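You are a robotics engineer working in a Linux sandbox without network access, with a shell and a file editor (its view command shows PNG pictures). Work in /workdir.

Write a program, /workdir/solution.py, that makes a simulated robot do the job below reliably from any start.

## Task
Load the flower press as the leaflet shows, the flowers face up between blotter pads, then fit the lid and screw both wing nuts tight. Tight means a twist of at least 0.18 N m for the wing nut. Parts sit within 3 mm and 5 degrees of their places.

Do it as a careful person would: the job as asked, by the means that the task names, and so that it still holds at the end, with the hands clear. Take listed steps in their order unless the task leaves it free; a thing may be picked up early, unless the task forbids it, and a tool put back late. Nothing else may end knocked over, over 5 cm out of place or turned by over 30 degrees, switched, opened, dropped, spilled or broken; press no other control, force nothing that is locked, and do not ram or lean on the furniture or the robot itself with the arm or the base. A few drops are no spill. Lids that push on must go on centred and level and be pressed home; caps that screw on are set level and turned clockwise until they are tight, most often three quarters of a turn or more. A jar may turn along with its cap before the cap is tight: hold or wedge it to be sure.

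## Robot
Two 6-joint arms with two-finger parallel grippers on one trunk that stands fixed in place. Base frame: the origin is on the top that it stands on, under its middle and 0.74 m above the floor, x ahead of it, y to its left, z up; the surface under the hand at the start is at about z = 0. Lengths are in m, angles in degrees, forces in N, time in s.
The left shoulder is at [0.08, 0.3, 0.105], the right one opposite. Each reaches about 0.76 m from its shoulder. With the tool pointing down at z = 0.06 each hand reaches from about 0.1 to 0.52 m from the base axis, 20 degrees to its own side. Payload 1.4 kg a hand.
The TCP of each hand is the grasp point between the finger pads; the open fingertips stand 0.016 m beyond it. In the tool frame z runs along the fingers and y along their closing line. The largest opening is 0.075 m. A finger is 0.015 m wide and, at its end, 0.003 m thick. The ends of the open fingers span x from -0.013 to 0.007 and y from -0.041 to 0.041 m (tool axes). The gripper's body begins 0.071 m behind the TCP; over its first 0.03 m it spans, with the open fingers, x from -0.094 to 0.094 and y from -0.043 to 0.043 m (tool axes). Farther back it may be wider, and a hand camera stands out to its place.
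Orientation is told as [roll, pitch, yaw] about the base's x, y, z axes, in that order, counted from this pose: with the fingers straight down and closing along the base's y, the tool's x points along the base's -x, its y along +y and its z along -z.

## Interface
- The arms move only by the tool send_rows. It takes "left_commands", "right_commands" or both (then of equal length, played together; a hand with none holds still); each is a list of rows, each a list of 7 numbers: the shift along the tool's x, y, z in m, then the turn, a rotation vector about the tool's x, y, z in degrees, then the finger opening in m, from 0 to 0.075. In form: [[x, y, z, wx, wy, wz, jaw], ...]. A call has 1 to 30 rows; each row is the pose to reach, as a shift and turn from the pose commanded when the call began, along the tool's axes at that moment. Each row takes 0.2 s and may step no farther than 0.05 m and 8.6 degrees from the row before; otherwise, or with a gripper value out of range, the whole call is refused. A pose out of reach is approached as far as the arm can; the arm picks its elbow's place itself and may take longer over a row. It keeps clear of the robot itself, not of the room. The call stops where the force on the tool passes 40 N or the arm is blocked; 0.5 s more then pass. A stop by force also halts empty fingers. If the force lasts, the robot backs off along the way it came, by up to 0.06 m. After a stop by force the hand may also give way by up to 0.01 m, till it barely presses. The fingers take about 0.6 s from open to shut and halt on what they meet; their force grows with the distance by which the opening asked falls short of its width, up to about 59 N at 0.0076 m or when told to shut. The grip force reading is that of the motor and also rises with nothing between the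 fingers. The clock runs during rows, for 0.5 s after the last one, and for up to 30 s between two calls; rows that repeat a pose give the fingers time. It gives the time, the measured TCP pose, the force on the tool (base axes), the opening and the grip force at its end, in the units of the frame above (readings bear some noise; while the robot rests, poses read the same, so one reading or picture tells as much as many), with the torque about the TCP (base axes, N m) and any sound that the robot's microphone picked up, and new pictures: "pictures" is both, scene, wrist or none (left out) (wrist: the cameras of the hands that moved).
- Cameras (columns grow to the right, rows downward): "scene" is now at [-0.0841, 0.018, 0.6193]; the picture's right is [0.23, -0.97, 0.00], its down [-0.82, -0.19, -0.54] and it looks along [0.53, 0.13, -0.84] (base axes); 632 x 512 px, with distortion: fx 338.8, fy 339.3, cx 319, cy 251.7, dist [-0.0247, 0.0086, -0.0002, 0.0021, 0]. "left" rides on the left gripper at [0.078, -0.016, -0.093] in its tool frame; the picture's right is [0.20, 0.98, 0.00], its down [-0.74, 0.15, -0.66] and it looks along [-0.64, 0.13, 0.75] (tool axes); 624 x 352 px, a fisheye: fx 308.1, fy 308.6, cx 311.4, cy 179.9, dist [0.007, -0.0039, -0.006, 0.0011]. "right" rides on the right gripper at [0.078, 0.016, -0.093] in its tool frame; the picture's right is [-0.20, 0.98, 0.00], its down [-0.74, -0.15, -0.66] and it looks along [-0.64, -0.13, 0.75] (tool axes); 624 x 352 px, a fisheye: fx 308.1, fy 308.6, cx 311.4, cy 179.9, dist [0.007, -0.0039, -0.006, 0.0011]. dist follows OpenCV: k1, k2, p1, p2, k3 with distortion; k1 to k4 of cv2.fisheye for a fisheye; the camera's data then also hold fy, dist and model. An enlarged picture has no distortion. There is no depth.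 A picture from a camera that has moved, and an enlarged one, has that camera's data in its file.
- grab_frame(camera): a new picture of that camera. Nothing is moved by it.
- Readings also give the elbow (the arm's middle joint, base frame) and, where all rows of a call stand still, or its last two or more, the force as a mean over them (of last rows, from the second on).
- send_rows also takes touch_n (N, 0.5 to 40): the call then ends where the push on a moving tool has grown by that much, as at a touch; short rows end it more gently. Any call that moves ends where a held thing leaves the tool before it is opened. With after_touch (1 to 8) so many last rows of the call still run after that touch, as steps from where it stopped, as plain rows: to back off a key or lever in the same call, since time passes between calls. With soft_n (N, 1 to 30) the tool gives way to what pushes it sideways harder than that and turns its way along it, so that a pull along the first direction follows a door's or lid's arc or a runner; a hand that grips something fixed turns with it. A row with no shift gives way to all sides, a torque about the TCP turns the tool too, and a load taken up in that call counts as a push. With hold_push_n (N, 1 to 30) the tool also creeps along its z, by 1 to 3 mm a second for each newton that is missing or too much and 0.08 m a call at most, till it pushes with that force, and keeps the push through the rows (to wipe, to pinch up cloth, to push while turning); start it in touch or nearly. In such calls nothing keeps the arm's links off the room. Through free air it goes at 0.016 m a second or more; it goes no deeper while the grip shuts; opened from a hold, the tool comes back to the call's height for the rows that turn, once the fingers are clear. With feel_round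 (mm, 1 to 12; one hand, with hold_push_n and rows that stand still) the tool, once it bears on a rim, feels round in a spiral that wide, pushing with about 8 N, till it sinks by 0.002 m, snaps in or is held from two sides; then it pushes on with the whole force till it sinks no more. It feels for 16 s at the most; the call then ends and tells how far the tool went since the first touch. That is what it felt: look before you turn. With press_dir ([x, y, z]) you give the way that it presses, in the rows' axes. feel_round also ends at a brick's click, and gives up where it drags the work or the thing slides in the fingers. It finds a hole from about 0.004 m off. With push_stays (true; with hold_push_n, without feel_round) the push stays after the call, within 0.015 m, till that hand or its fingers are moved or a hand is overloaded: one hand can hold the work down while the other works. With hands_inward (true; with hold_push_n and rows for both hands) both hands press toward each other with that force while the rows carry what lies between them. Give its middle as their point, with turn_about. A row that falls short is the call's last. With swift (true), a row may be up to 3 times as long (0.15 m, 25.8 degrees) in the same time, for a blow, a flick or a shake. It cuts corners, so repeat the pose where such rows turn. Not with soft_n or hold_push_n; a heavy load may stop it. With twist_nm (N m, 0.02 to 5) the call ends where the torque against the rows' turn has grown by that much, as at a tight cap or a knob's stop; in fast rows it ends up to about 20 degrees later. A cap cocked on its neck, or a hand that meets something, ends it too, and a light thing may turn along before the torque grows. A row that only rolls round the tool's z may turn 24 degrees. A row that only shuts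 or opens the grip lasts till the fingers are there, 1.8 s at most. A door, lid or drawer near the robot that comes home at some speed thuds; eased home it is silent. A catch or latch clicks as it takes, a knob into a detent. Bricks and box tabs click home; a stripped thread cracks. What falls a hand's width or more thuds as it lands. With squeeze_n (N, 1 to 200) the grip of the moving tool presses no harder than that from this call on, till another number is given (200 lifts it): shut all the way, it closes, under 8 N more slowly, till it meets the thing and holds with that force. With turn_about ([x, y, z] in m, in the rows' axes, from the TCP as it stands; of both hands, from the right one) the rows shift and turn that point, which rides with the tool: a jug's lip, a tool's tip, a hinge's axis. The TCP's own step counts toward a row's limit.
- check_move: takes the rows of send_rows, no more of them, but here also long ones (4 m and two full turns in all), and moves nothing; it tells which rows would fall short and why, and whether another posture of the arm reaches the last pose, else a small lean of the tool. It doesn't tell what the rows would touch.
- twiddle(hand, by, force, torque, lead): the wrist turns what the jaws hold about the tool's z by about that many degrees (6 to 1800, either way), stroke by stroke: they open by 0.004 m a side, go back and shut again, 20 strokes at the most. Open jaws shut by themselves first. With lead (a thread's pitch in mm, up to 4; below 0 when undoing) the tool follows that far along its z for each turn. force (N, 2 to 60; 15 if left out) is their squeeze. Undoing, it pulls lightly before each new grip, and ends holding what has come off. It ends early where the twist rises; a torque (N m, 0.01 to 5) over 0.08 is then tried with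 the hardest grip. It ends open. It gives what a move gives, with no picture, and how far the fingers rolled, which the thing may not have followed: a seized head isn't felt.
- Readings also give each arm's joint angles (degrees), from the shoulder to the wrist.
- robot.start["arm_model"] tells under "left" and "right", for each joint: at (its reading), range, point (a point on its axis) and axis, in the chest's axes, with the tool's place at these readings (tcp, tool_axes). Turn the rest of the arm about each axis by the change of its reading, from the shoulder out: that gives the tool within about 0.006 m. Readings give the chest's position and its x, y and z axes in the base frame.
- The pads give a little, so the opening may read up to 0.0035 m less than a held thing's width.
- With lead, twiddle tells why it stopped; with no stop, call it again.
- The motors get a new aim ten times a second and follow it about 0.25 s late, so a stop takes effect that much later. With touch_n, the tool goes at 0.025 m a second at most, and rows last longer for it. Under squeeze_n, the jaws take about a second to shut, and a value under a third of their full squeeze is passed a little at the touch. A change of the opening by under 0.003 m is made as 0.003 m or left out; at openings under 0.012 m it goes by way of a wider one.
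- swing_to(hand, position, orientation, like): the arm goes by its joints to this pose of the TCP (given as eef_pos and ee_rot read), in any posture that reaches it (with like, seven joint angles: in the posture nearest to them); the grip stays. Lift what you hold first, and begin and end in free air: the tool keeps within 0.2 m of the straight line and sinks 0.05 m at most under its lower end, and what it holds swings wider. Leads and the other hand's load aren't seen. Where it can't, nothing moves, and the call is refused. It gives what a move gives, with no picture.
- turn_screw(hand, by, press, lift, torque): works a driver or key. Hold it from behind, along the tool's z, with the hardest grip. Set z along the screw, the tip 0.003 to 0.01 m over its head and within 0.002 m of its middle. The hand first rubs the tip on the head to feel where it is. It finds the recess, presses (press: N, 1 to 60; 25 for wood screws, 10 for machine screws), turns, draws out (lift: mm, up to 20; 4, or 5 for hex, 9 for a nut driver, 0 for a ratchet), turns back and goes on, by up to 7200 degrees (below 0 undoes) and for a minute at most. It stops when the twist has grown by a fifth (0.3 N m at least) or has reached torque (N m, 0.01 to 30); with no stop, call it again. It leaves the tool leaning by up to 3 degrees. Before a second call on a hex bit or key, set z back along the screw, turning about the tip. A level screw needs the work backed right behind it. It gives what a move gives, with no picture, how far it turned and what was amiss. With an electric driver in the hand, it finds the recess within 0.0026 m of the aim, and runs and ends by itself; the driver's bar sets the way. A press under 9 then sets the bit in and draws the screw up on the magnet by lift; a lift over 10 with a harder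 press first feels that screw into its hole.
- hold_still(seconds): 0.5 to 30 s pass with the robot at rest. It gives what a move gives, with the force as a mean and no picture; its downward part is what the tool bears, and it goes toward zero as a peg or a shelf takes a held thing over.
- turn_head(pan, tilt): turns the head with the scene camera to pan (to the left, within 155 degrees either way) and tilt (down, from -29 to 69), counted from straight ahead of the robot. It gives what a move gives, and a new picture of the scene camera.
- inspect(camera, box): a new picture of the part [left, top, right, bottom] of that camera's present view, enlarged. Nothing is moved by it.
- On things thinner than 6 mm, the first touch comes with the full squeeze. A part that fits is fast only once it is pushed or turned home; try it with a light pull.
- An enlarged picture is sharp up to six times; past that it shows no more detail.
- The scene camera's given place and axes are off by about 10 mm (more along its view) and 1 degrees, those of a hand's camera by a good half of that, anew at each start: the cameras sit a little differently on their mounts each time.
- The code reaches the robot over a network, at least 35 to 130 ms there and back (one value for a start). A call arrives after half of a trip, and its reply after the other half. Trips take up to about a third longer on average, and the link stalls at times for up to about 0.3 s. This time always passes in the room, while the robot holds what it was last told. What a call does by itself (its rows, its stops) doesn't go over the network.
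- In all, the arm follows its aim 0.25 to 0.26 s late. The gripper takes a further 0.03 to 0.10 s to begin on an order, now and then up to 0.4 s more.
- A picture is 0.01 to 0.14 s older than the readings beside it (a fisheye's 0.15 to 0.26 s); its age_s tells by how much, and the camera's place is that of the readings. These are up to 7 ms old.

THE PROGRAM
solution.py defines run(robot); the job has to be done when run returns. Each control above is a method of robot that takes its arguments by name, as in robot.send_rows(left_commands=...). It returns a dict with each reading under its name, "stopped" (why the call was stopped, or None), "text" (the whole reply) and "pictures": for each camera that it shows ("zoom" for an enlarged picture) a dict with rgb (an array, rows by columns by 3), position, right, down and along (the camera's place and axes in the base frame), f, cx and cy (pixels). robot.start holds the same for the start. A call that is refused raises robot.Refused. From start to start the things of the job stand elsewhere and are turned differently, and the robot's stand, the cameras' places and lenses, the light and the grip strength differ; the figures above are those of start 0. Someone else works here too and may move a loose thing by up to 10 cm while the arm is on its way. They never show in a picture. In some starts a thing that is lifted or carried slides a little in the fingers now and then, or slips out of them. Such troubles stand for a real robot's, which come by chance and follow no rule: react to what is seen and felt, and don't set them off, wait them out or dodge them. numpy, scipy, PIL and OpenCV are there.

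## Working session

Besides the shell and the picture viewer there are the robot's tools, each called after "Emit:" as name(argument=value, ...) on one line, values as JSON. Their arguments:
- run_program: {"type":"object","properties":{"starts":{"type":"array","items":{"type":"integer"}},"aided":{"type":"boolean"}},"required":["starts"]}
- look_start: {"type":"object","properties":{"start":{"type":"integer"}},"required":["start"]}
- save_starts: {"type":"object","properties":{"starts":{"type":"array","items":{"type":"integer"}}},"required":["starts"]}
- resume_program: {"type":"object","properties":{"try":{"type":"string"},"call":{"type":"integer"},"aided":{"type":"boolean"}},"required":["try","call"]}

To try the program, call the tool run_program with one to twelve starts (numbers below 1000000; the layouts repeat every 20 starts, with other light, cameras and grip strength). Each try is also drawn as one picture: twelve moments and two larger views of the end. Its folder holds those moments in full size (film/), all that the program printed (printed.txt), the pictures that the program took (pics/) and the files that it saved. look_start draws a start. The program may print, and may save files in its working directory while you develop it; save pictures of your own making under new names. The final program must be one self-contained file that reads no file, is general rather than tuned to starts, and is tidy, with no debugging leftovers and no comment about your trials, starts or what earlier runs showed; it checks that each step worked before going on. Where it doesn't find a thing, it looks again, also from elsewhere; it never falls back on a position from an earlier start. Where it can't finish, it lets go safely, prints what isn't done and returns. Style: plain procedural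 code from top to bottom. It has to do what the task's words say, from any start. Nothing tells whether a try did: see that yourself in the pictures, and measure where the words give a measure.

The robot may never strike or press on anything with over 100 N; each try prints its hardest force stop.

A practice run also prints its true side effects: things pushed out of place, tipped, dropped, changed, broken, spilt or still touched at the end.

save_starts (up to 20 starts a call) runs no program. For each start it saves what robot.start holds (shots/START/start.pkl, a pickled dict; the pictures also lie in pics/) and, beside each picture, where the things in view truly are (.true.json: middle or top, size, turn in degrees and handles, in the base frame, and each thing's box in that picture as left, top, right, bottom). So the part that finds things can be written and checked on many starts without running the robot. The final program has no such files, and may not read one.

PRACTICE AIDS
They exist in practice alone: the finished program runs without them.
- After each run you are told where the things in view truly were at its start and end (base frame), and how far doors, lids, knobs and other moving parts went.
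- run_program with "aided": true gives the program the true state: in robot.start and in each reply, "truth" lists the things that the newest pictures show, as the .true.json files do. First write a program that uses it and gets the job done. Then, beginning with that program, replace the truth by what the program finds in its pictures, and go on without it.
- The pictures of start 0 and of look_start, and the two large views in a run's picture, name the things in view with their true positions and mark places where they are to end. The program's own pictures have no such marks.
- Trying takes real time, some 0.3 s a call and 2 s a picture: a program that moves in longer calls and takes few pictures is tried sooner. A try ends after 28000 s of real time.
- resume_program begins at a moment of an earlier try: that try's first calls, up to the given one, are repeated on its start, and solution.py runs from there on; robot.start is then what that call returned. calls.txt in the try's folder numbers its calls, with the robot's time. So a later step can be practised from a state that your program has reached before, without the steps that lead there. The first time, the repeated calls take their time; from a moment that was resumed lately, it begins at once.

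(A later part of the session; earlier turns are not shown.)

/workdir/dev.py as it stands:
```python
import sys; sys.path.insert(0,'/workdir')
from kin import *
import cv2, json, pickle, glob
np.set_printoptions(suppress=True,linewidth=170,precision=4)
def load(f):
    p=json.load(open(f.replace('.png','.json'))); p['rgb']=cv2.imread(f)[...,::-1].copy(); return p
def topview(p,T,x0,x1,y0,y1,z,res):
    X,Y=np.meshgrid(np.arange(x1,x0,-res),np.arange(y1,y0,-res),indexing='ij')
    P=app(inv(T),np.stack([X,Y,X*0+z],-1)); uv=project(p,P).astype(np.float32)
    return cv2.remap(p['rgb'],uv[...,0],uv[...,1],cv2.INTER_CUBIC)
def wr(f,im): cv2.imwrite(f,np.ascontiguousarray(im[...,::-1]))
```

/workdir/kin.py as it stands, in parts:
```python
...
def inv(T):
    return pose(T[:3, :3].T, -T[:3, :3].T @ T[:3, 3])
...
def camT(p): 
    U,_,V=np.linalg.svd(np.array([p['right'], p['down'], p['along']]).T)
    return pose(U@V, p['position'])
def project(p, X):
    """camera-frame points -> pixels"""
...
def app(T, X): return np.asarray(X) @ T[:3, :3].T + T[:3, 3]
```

View /workdir/tmp/b.png

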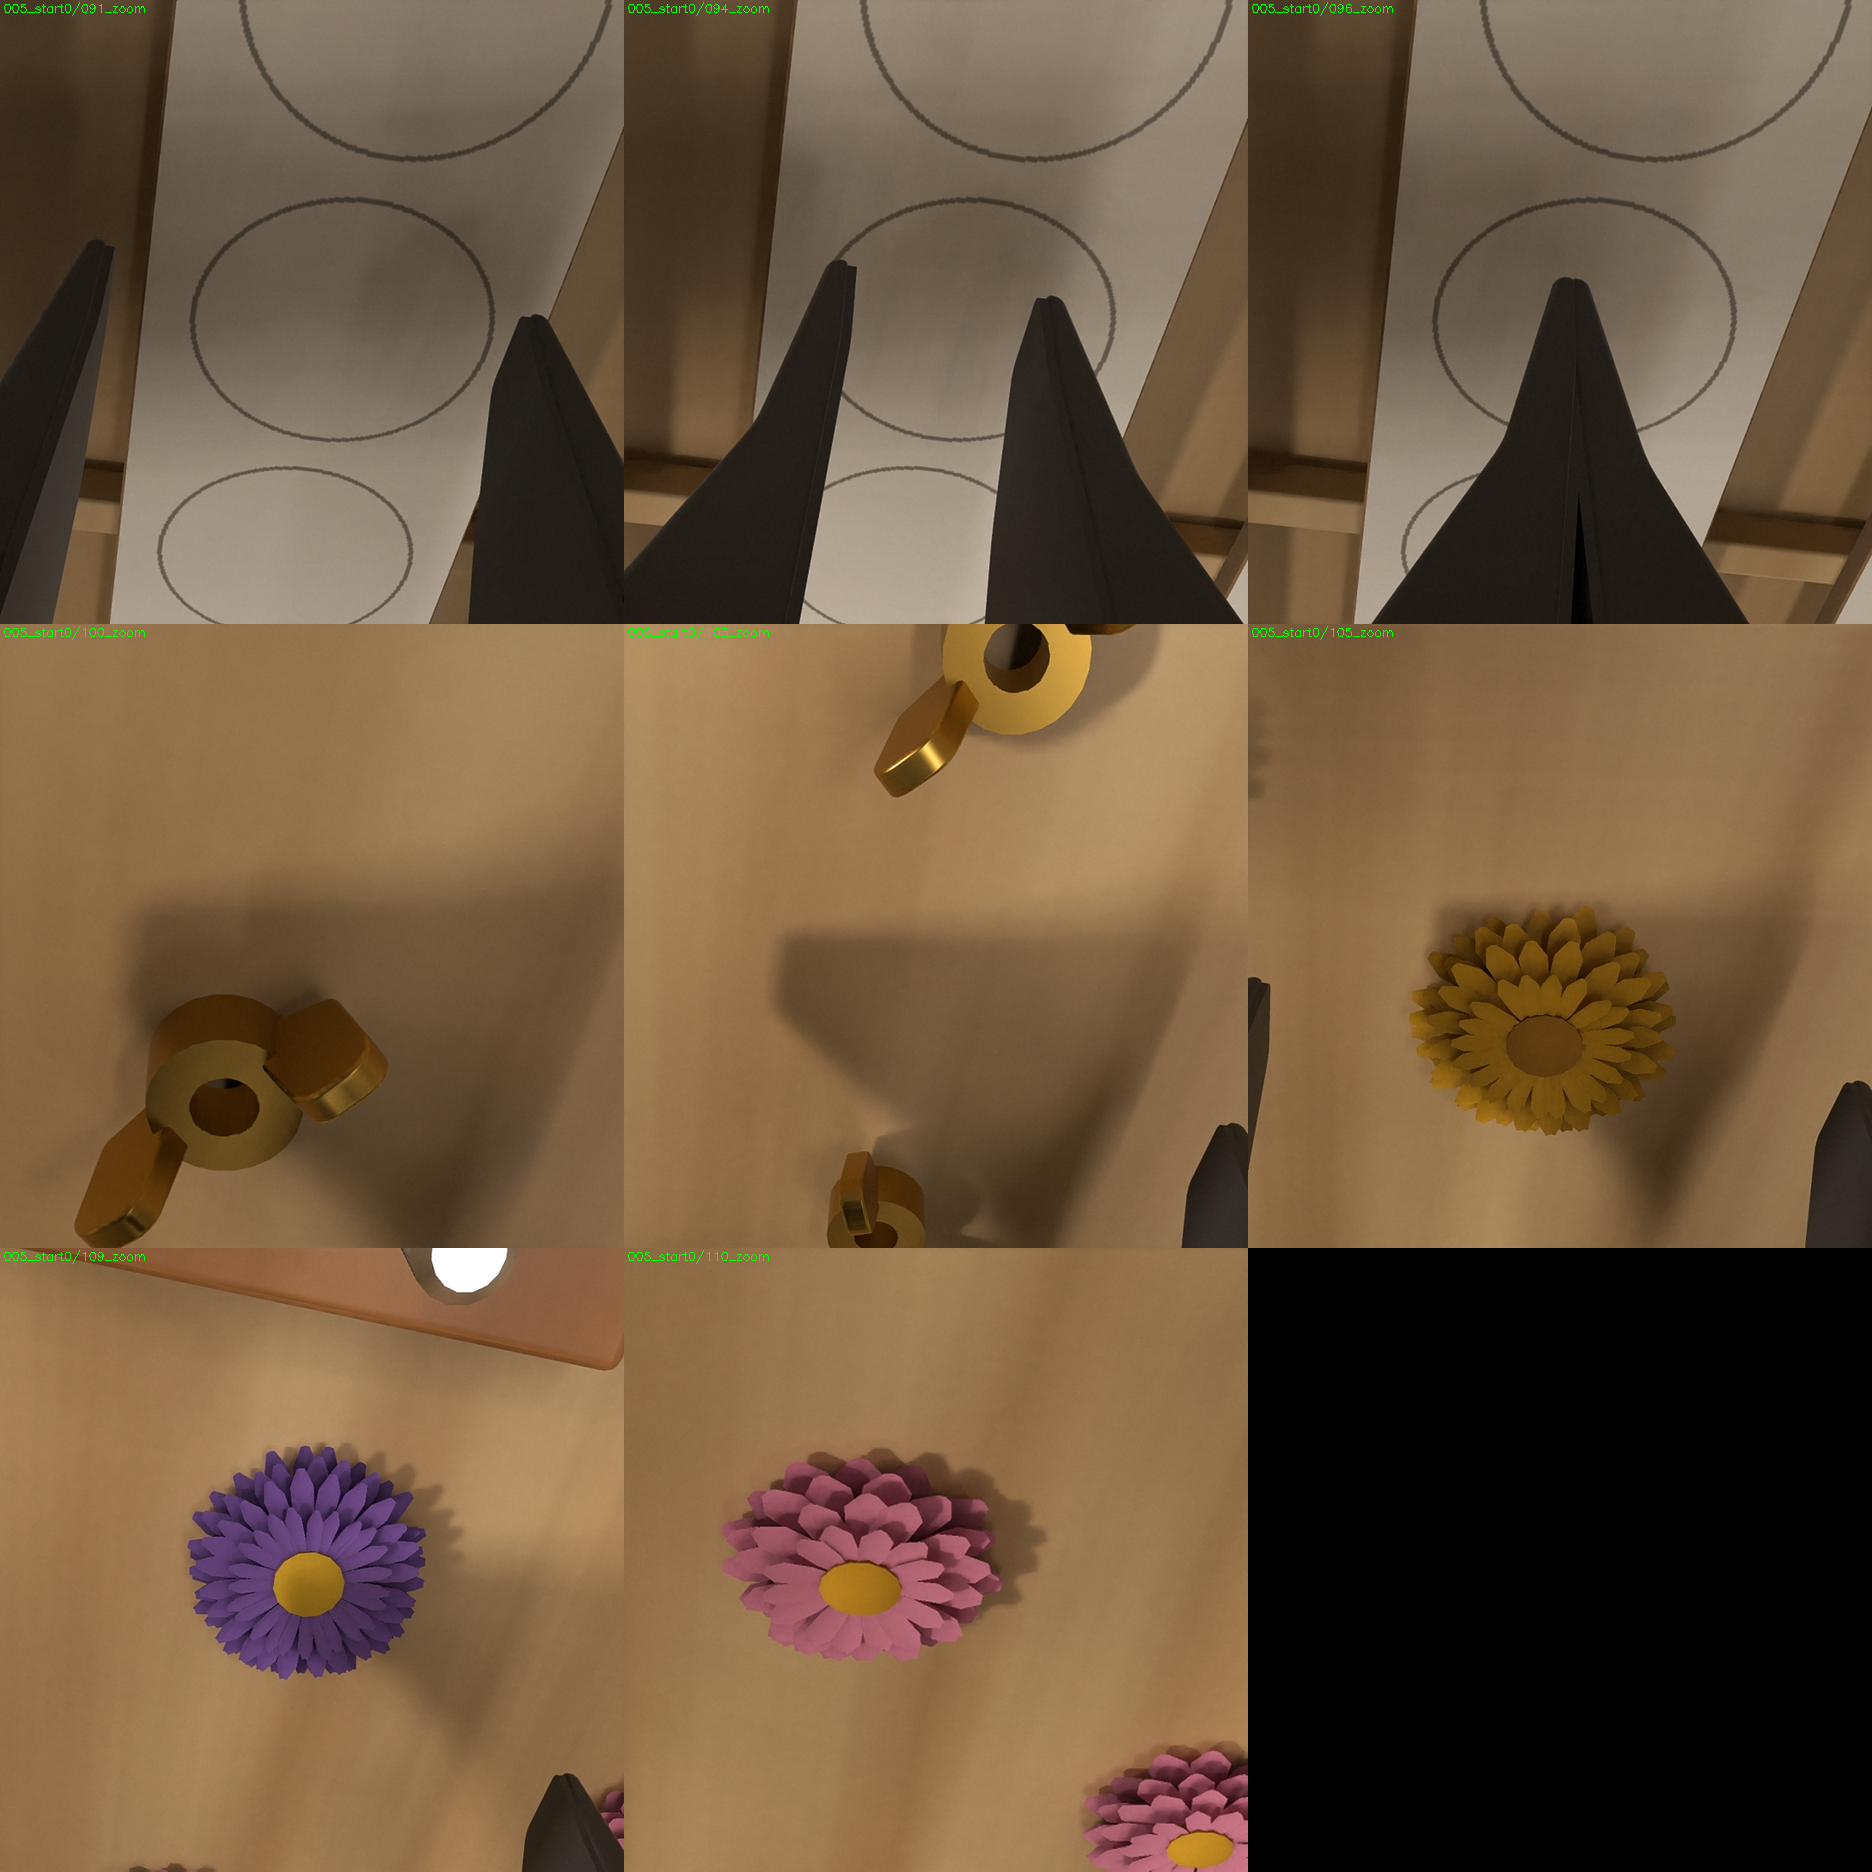

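```bash
cd /workdir
cat > tmp/an4.py <<'EOF'
import sys; sys.path.insert(0,'/workdir')
from dev import *
ims=[];tv=[]
for i in range(20):
    p=load(f'shots/{i}/pics/000_scene.png'); th=json.load(open(f'shots/{i}/pics/000_scene.true.json'))['things']
    pads=sorted([t['centre'] for t in th if t['name'].startswith('blot')]); dx,dy=pads[-1][0]-0.443,pads[-1][1]-0.36
    tv.append(topview(p,camT(p),0.1+dx,0.85+dx,-0.36+dy,0.52+dy,0.008,0.0023)[:326,:382])
wr('tmp/a.png',np.vstack([np.hstack(tv[k:k+5]) for k in range(0,20,5)]))
L=[cv2.resize(load(f'shots/{i}/pics/000_{c}.png')['rgb'],None,fx=.38,fy=.38,interpolation=cv2.INTER_AREA) for i in range(20) for c in('left','right')]
wr('tmp/b.png',np.vstack([np.hstack(L[k:k+8]) for k in range(0,40,8)]))
EOF
python3 tmp/an4.py
```

```text
(no output)
```

View /workdir/tmp/a.png

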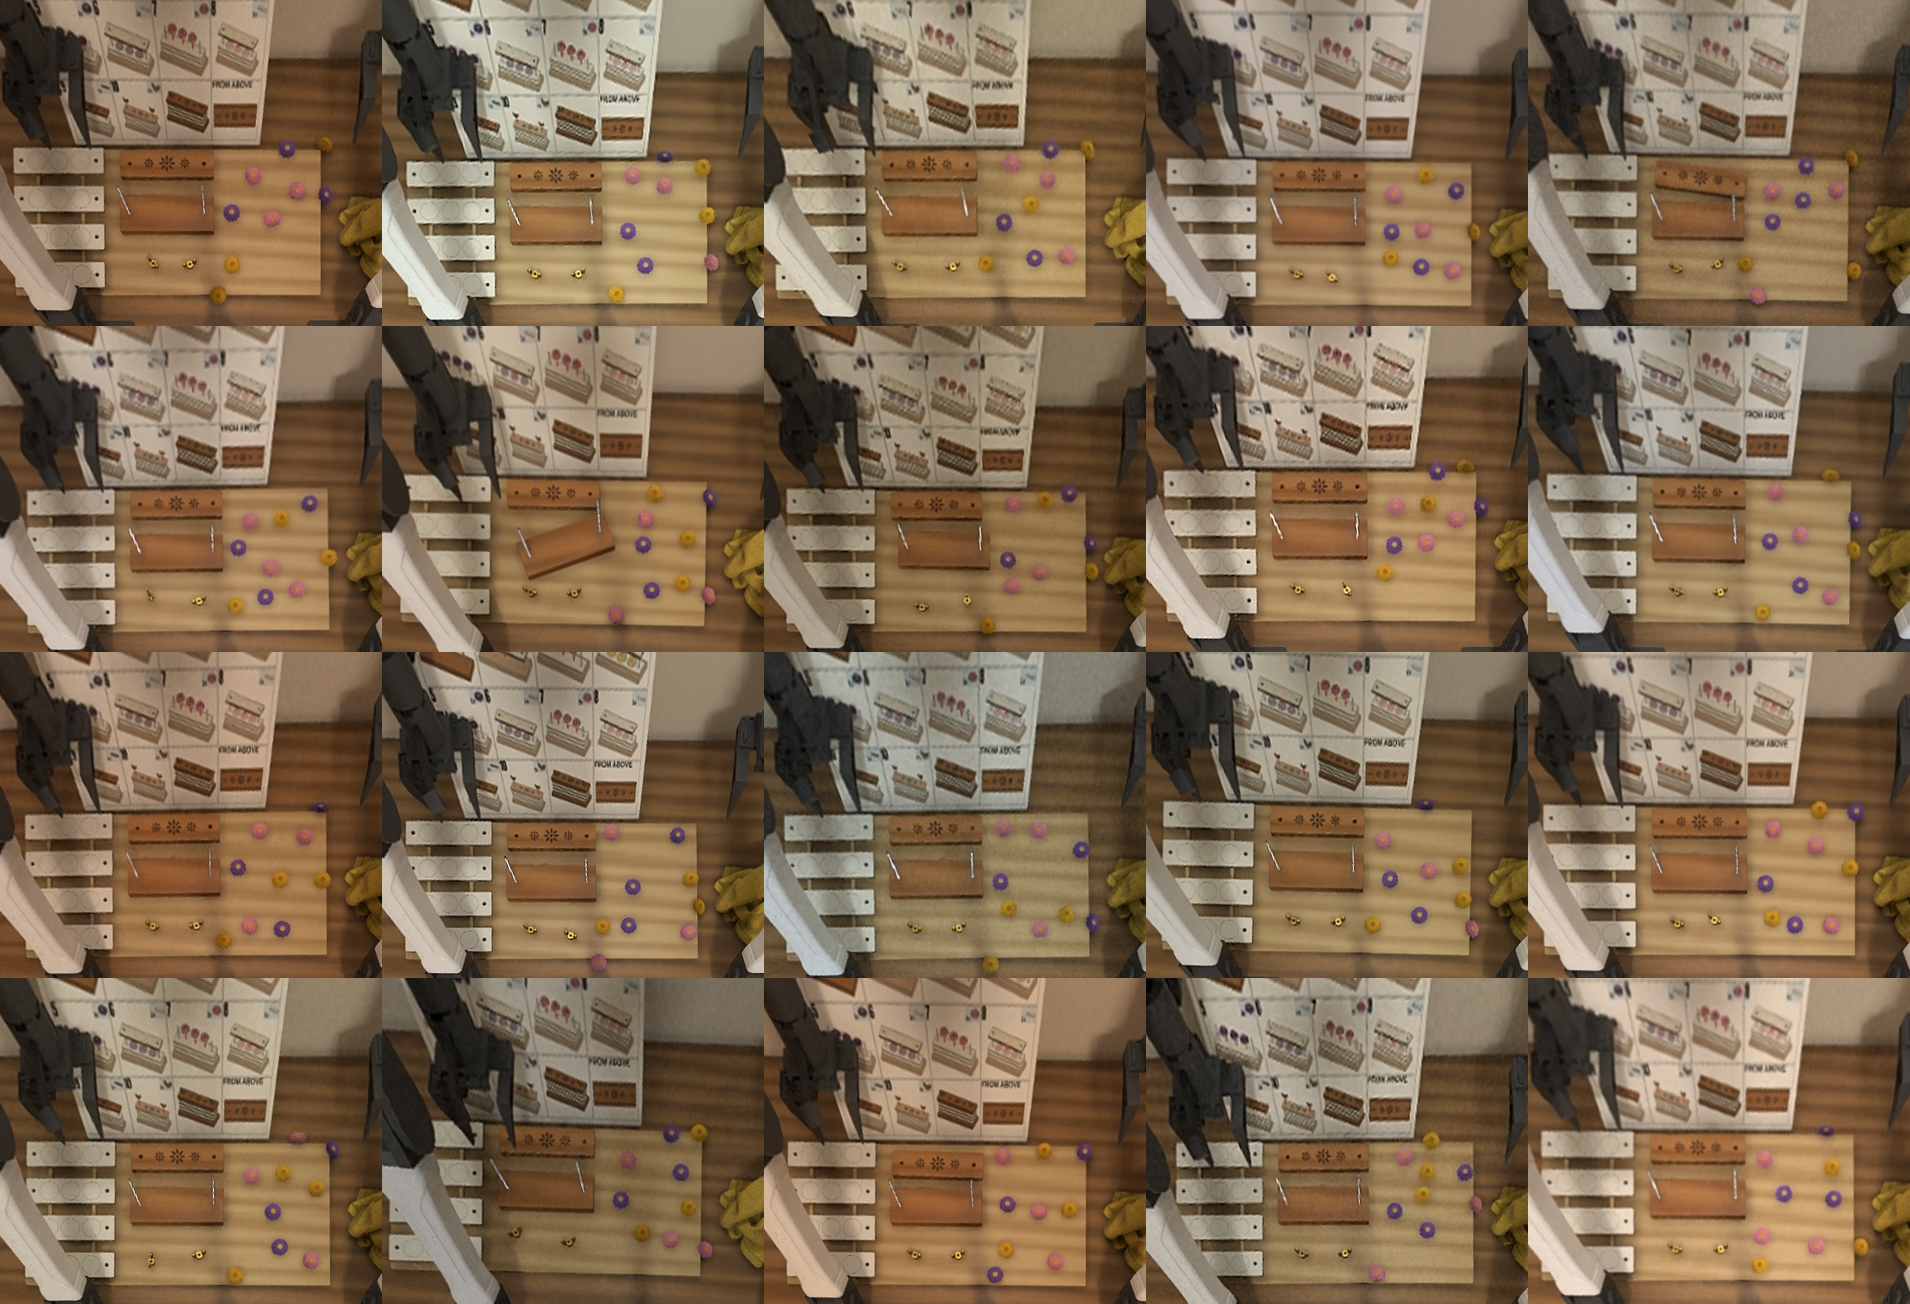

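View /workdir/tmp/b.png

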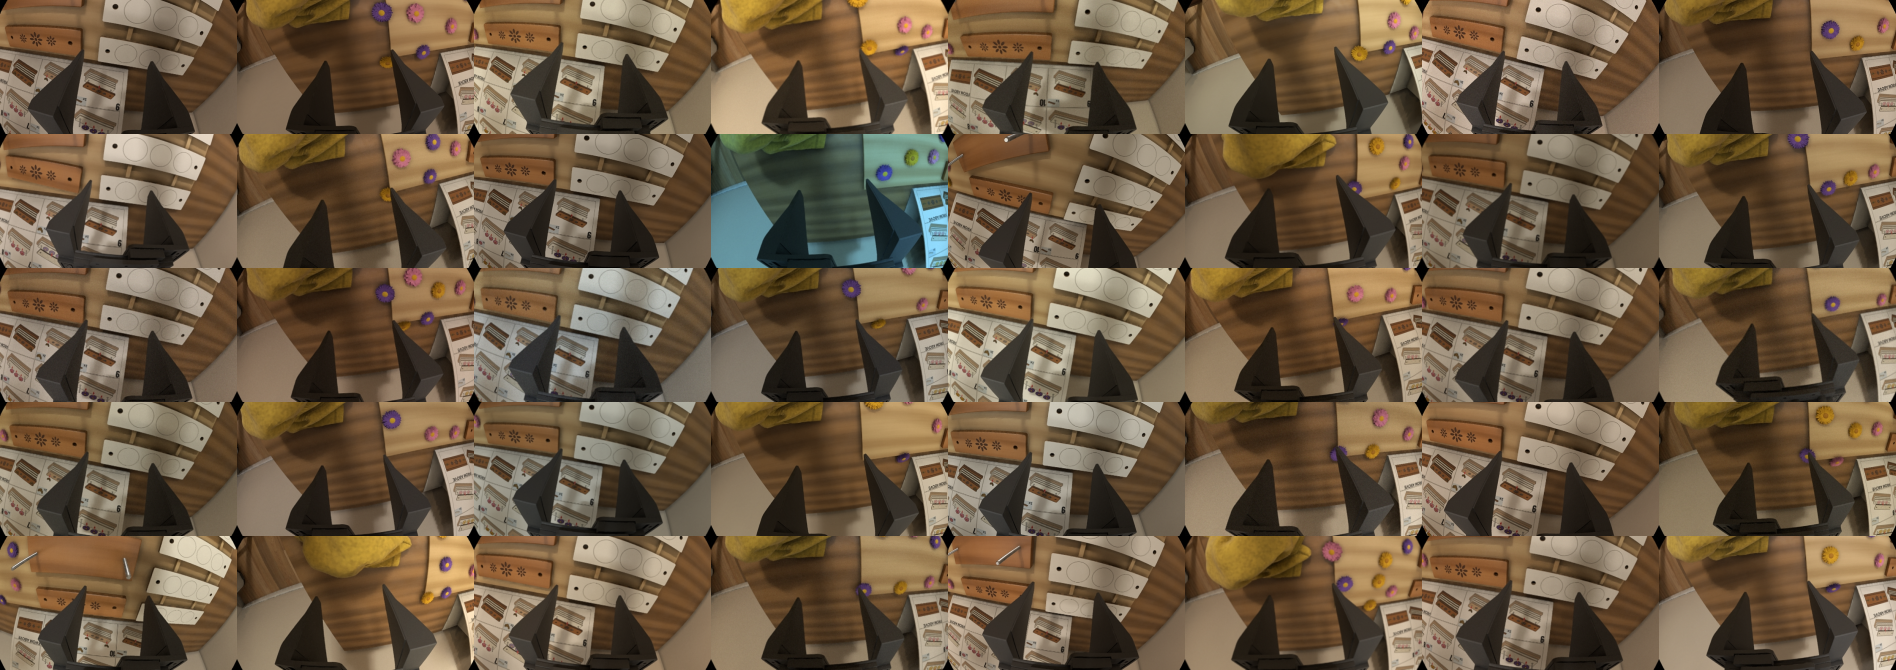

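```bash
cd /workdir
cat > tmp/an5.py <<'EOF'
import sys; sys.path.insert(0,'/workdir')
from dev import *
def ch(rgb):
    L=np.log(rgb.astype(float)+4); return np.stack([L[...,0]-L[...,1],L[...,1]-L[...,2],L[...,1]],-1)
D={}
for i in range(20):
    p=load(f'shots/{i}/pics/000_scene.png'); th=json.load(open(f'shots/{i}/pics/000_scene.true.json'))['things']
    C=ch(cv2.GaussianBlur(p['rgb'],(0,0),0.7)); 
    # align by purple blobs
    def at(X,off=0):
        u=np.round(project(p,app(inv(camT(p)),np.array(X,float)))+off).astype(int); return C[u[...,1],u[...,0]]
    pur=[t['centre'] for t in th if t['name'].startswith('purple')]; best=None
    ring=np.array([[.011*np.cos(a),.011*np.sin(a),0] for a in np.arange(12)*.5236])
    for du in range(-14,15):
        for dv in range(-14,15):
            s=at(np.array(pur)[:,None]+ring,[du,dv])[...,1].mean()
            if best is None or s<best[0]: best=(s,[du,dv])
    off=best[1]; pads=sorted([t['centre'] for t in th if t['name'].startswith('blot')]); d=np.array([pads[-1][0]-0.443,pads[-1][1]-0.36,0])
    G=np.array([[x,y,.008] for x in np.arange(.17,.45,.01) for y in np.arange(-.2,-.02,.01)])+d
    ref=np.median(at(G,off),0); D.setdefault('ref',[]).append(ref)
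    D.setdefault('board',[]).extend(at(G,off)-ref)
    D.setdefault('table',[]).extend(at(np.array([[x,y,0] for x in np.arange(.42,.6,.01) for y in np.arange(-.33,-.27,.01)])+d,off)-ref)
    for t in th:
        c=np.array(t['centre']); n=t['name'].split()[0]+(t['name'][6:] if t['name'][:5]=='press' else '')
        if 'head' in t['name']: P=c+ring
        elif n=='blotter': 
            if c[0]<.27+d[0]: continue
            P=c+[[0,y,0] for y in np.arange(-.07,0,.01)]
        elif n=='pressbase': P=[c[0],c[1],.022]+np.array([[x,y,0] for y in np.arange(-.04,0.04,.01) for x in(-.015,0,.015)])
        elif n=='presslid': P=c+[[0,y,.006] for y in(-.065,.065)]
        else: P=c[None]
        D.setdefault(n,[]).extend(at(P,off)-ref)
for k,v in D.items(): print('%-10s'%k,*[np.percentile(np.array(v)[:,c],[3,50,97]).round(2) for c in range(3)])
log=pickle.load(open('runs/003_start0/log.pkl','rb'))
ims=[]
for i in (81,90,93,96):
    C=ch(log[i][3]['pictures']['left']['rgb']); ims.append(np.hstack([np.clip((C[...,0]-.0)*400,0,255),np.clip((C[...,1]+.1)*170,0,255),np.clip((C[...,0]-.45*C[...,1]+.25)*400,0,255)]))
cv2.imwrite('tmp/a.png',np.vstack(ims).astype(np.uint8))
EOF
python3 tmp/an5.py
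```

```text
ref        [0.14 0.22 0.29] [0.34 0.37 0.44] [4.73 4.91 5.07]
board      [-0.03  0.    0.24] [-0.49  0.    0.21] [-0.45  0.    0.13]
table      [-0.09  0.11  0.15] [-0.23  0.09  0.16] [-1.22 -0.79 -0.43]
pressbase  [0.16 0.18 0.21] [0.08 0.13 0.18] [-0.41 -0.29 -0.22]
yellow     [0.08 0.11 0.16] [0.46 0.86 1.05] [-0.56 -0.14  0.03]
blotter    [-0.16 -0.14 -0.11] [-0.28 -0.24 -0.2 ] [-0.1   0.1   0.34]
purple     [0.11 0.14 0.18] [-0.93 -0.82 -0.46] [-1.1  -0.71 -0.49]
pink       [0.21 0.29 0.34] [-0.49 -0.43 -0.26] [-0.58 -0.29 -0.12]
presslid   [0.16 0.18 0.21] [0.11 0.15 0.21] [-0.48 -0.31 -0.23]
wing       [-0.02  0.05  0.12] [0.09 0.3  0.56] [-0.6  -0.2   0.09]
```

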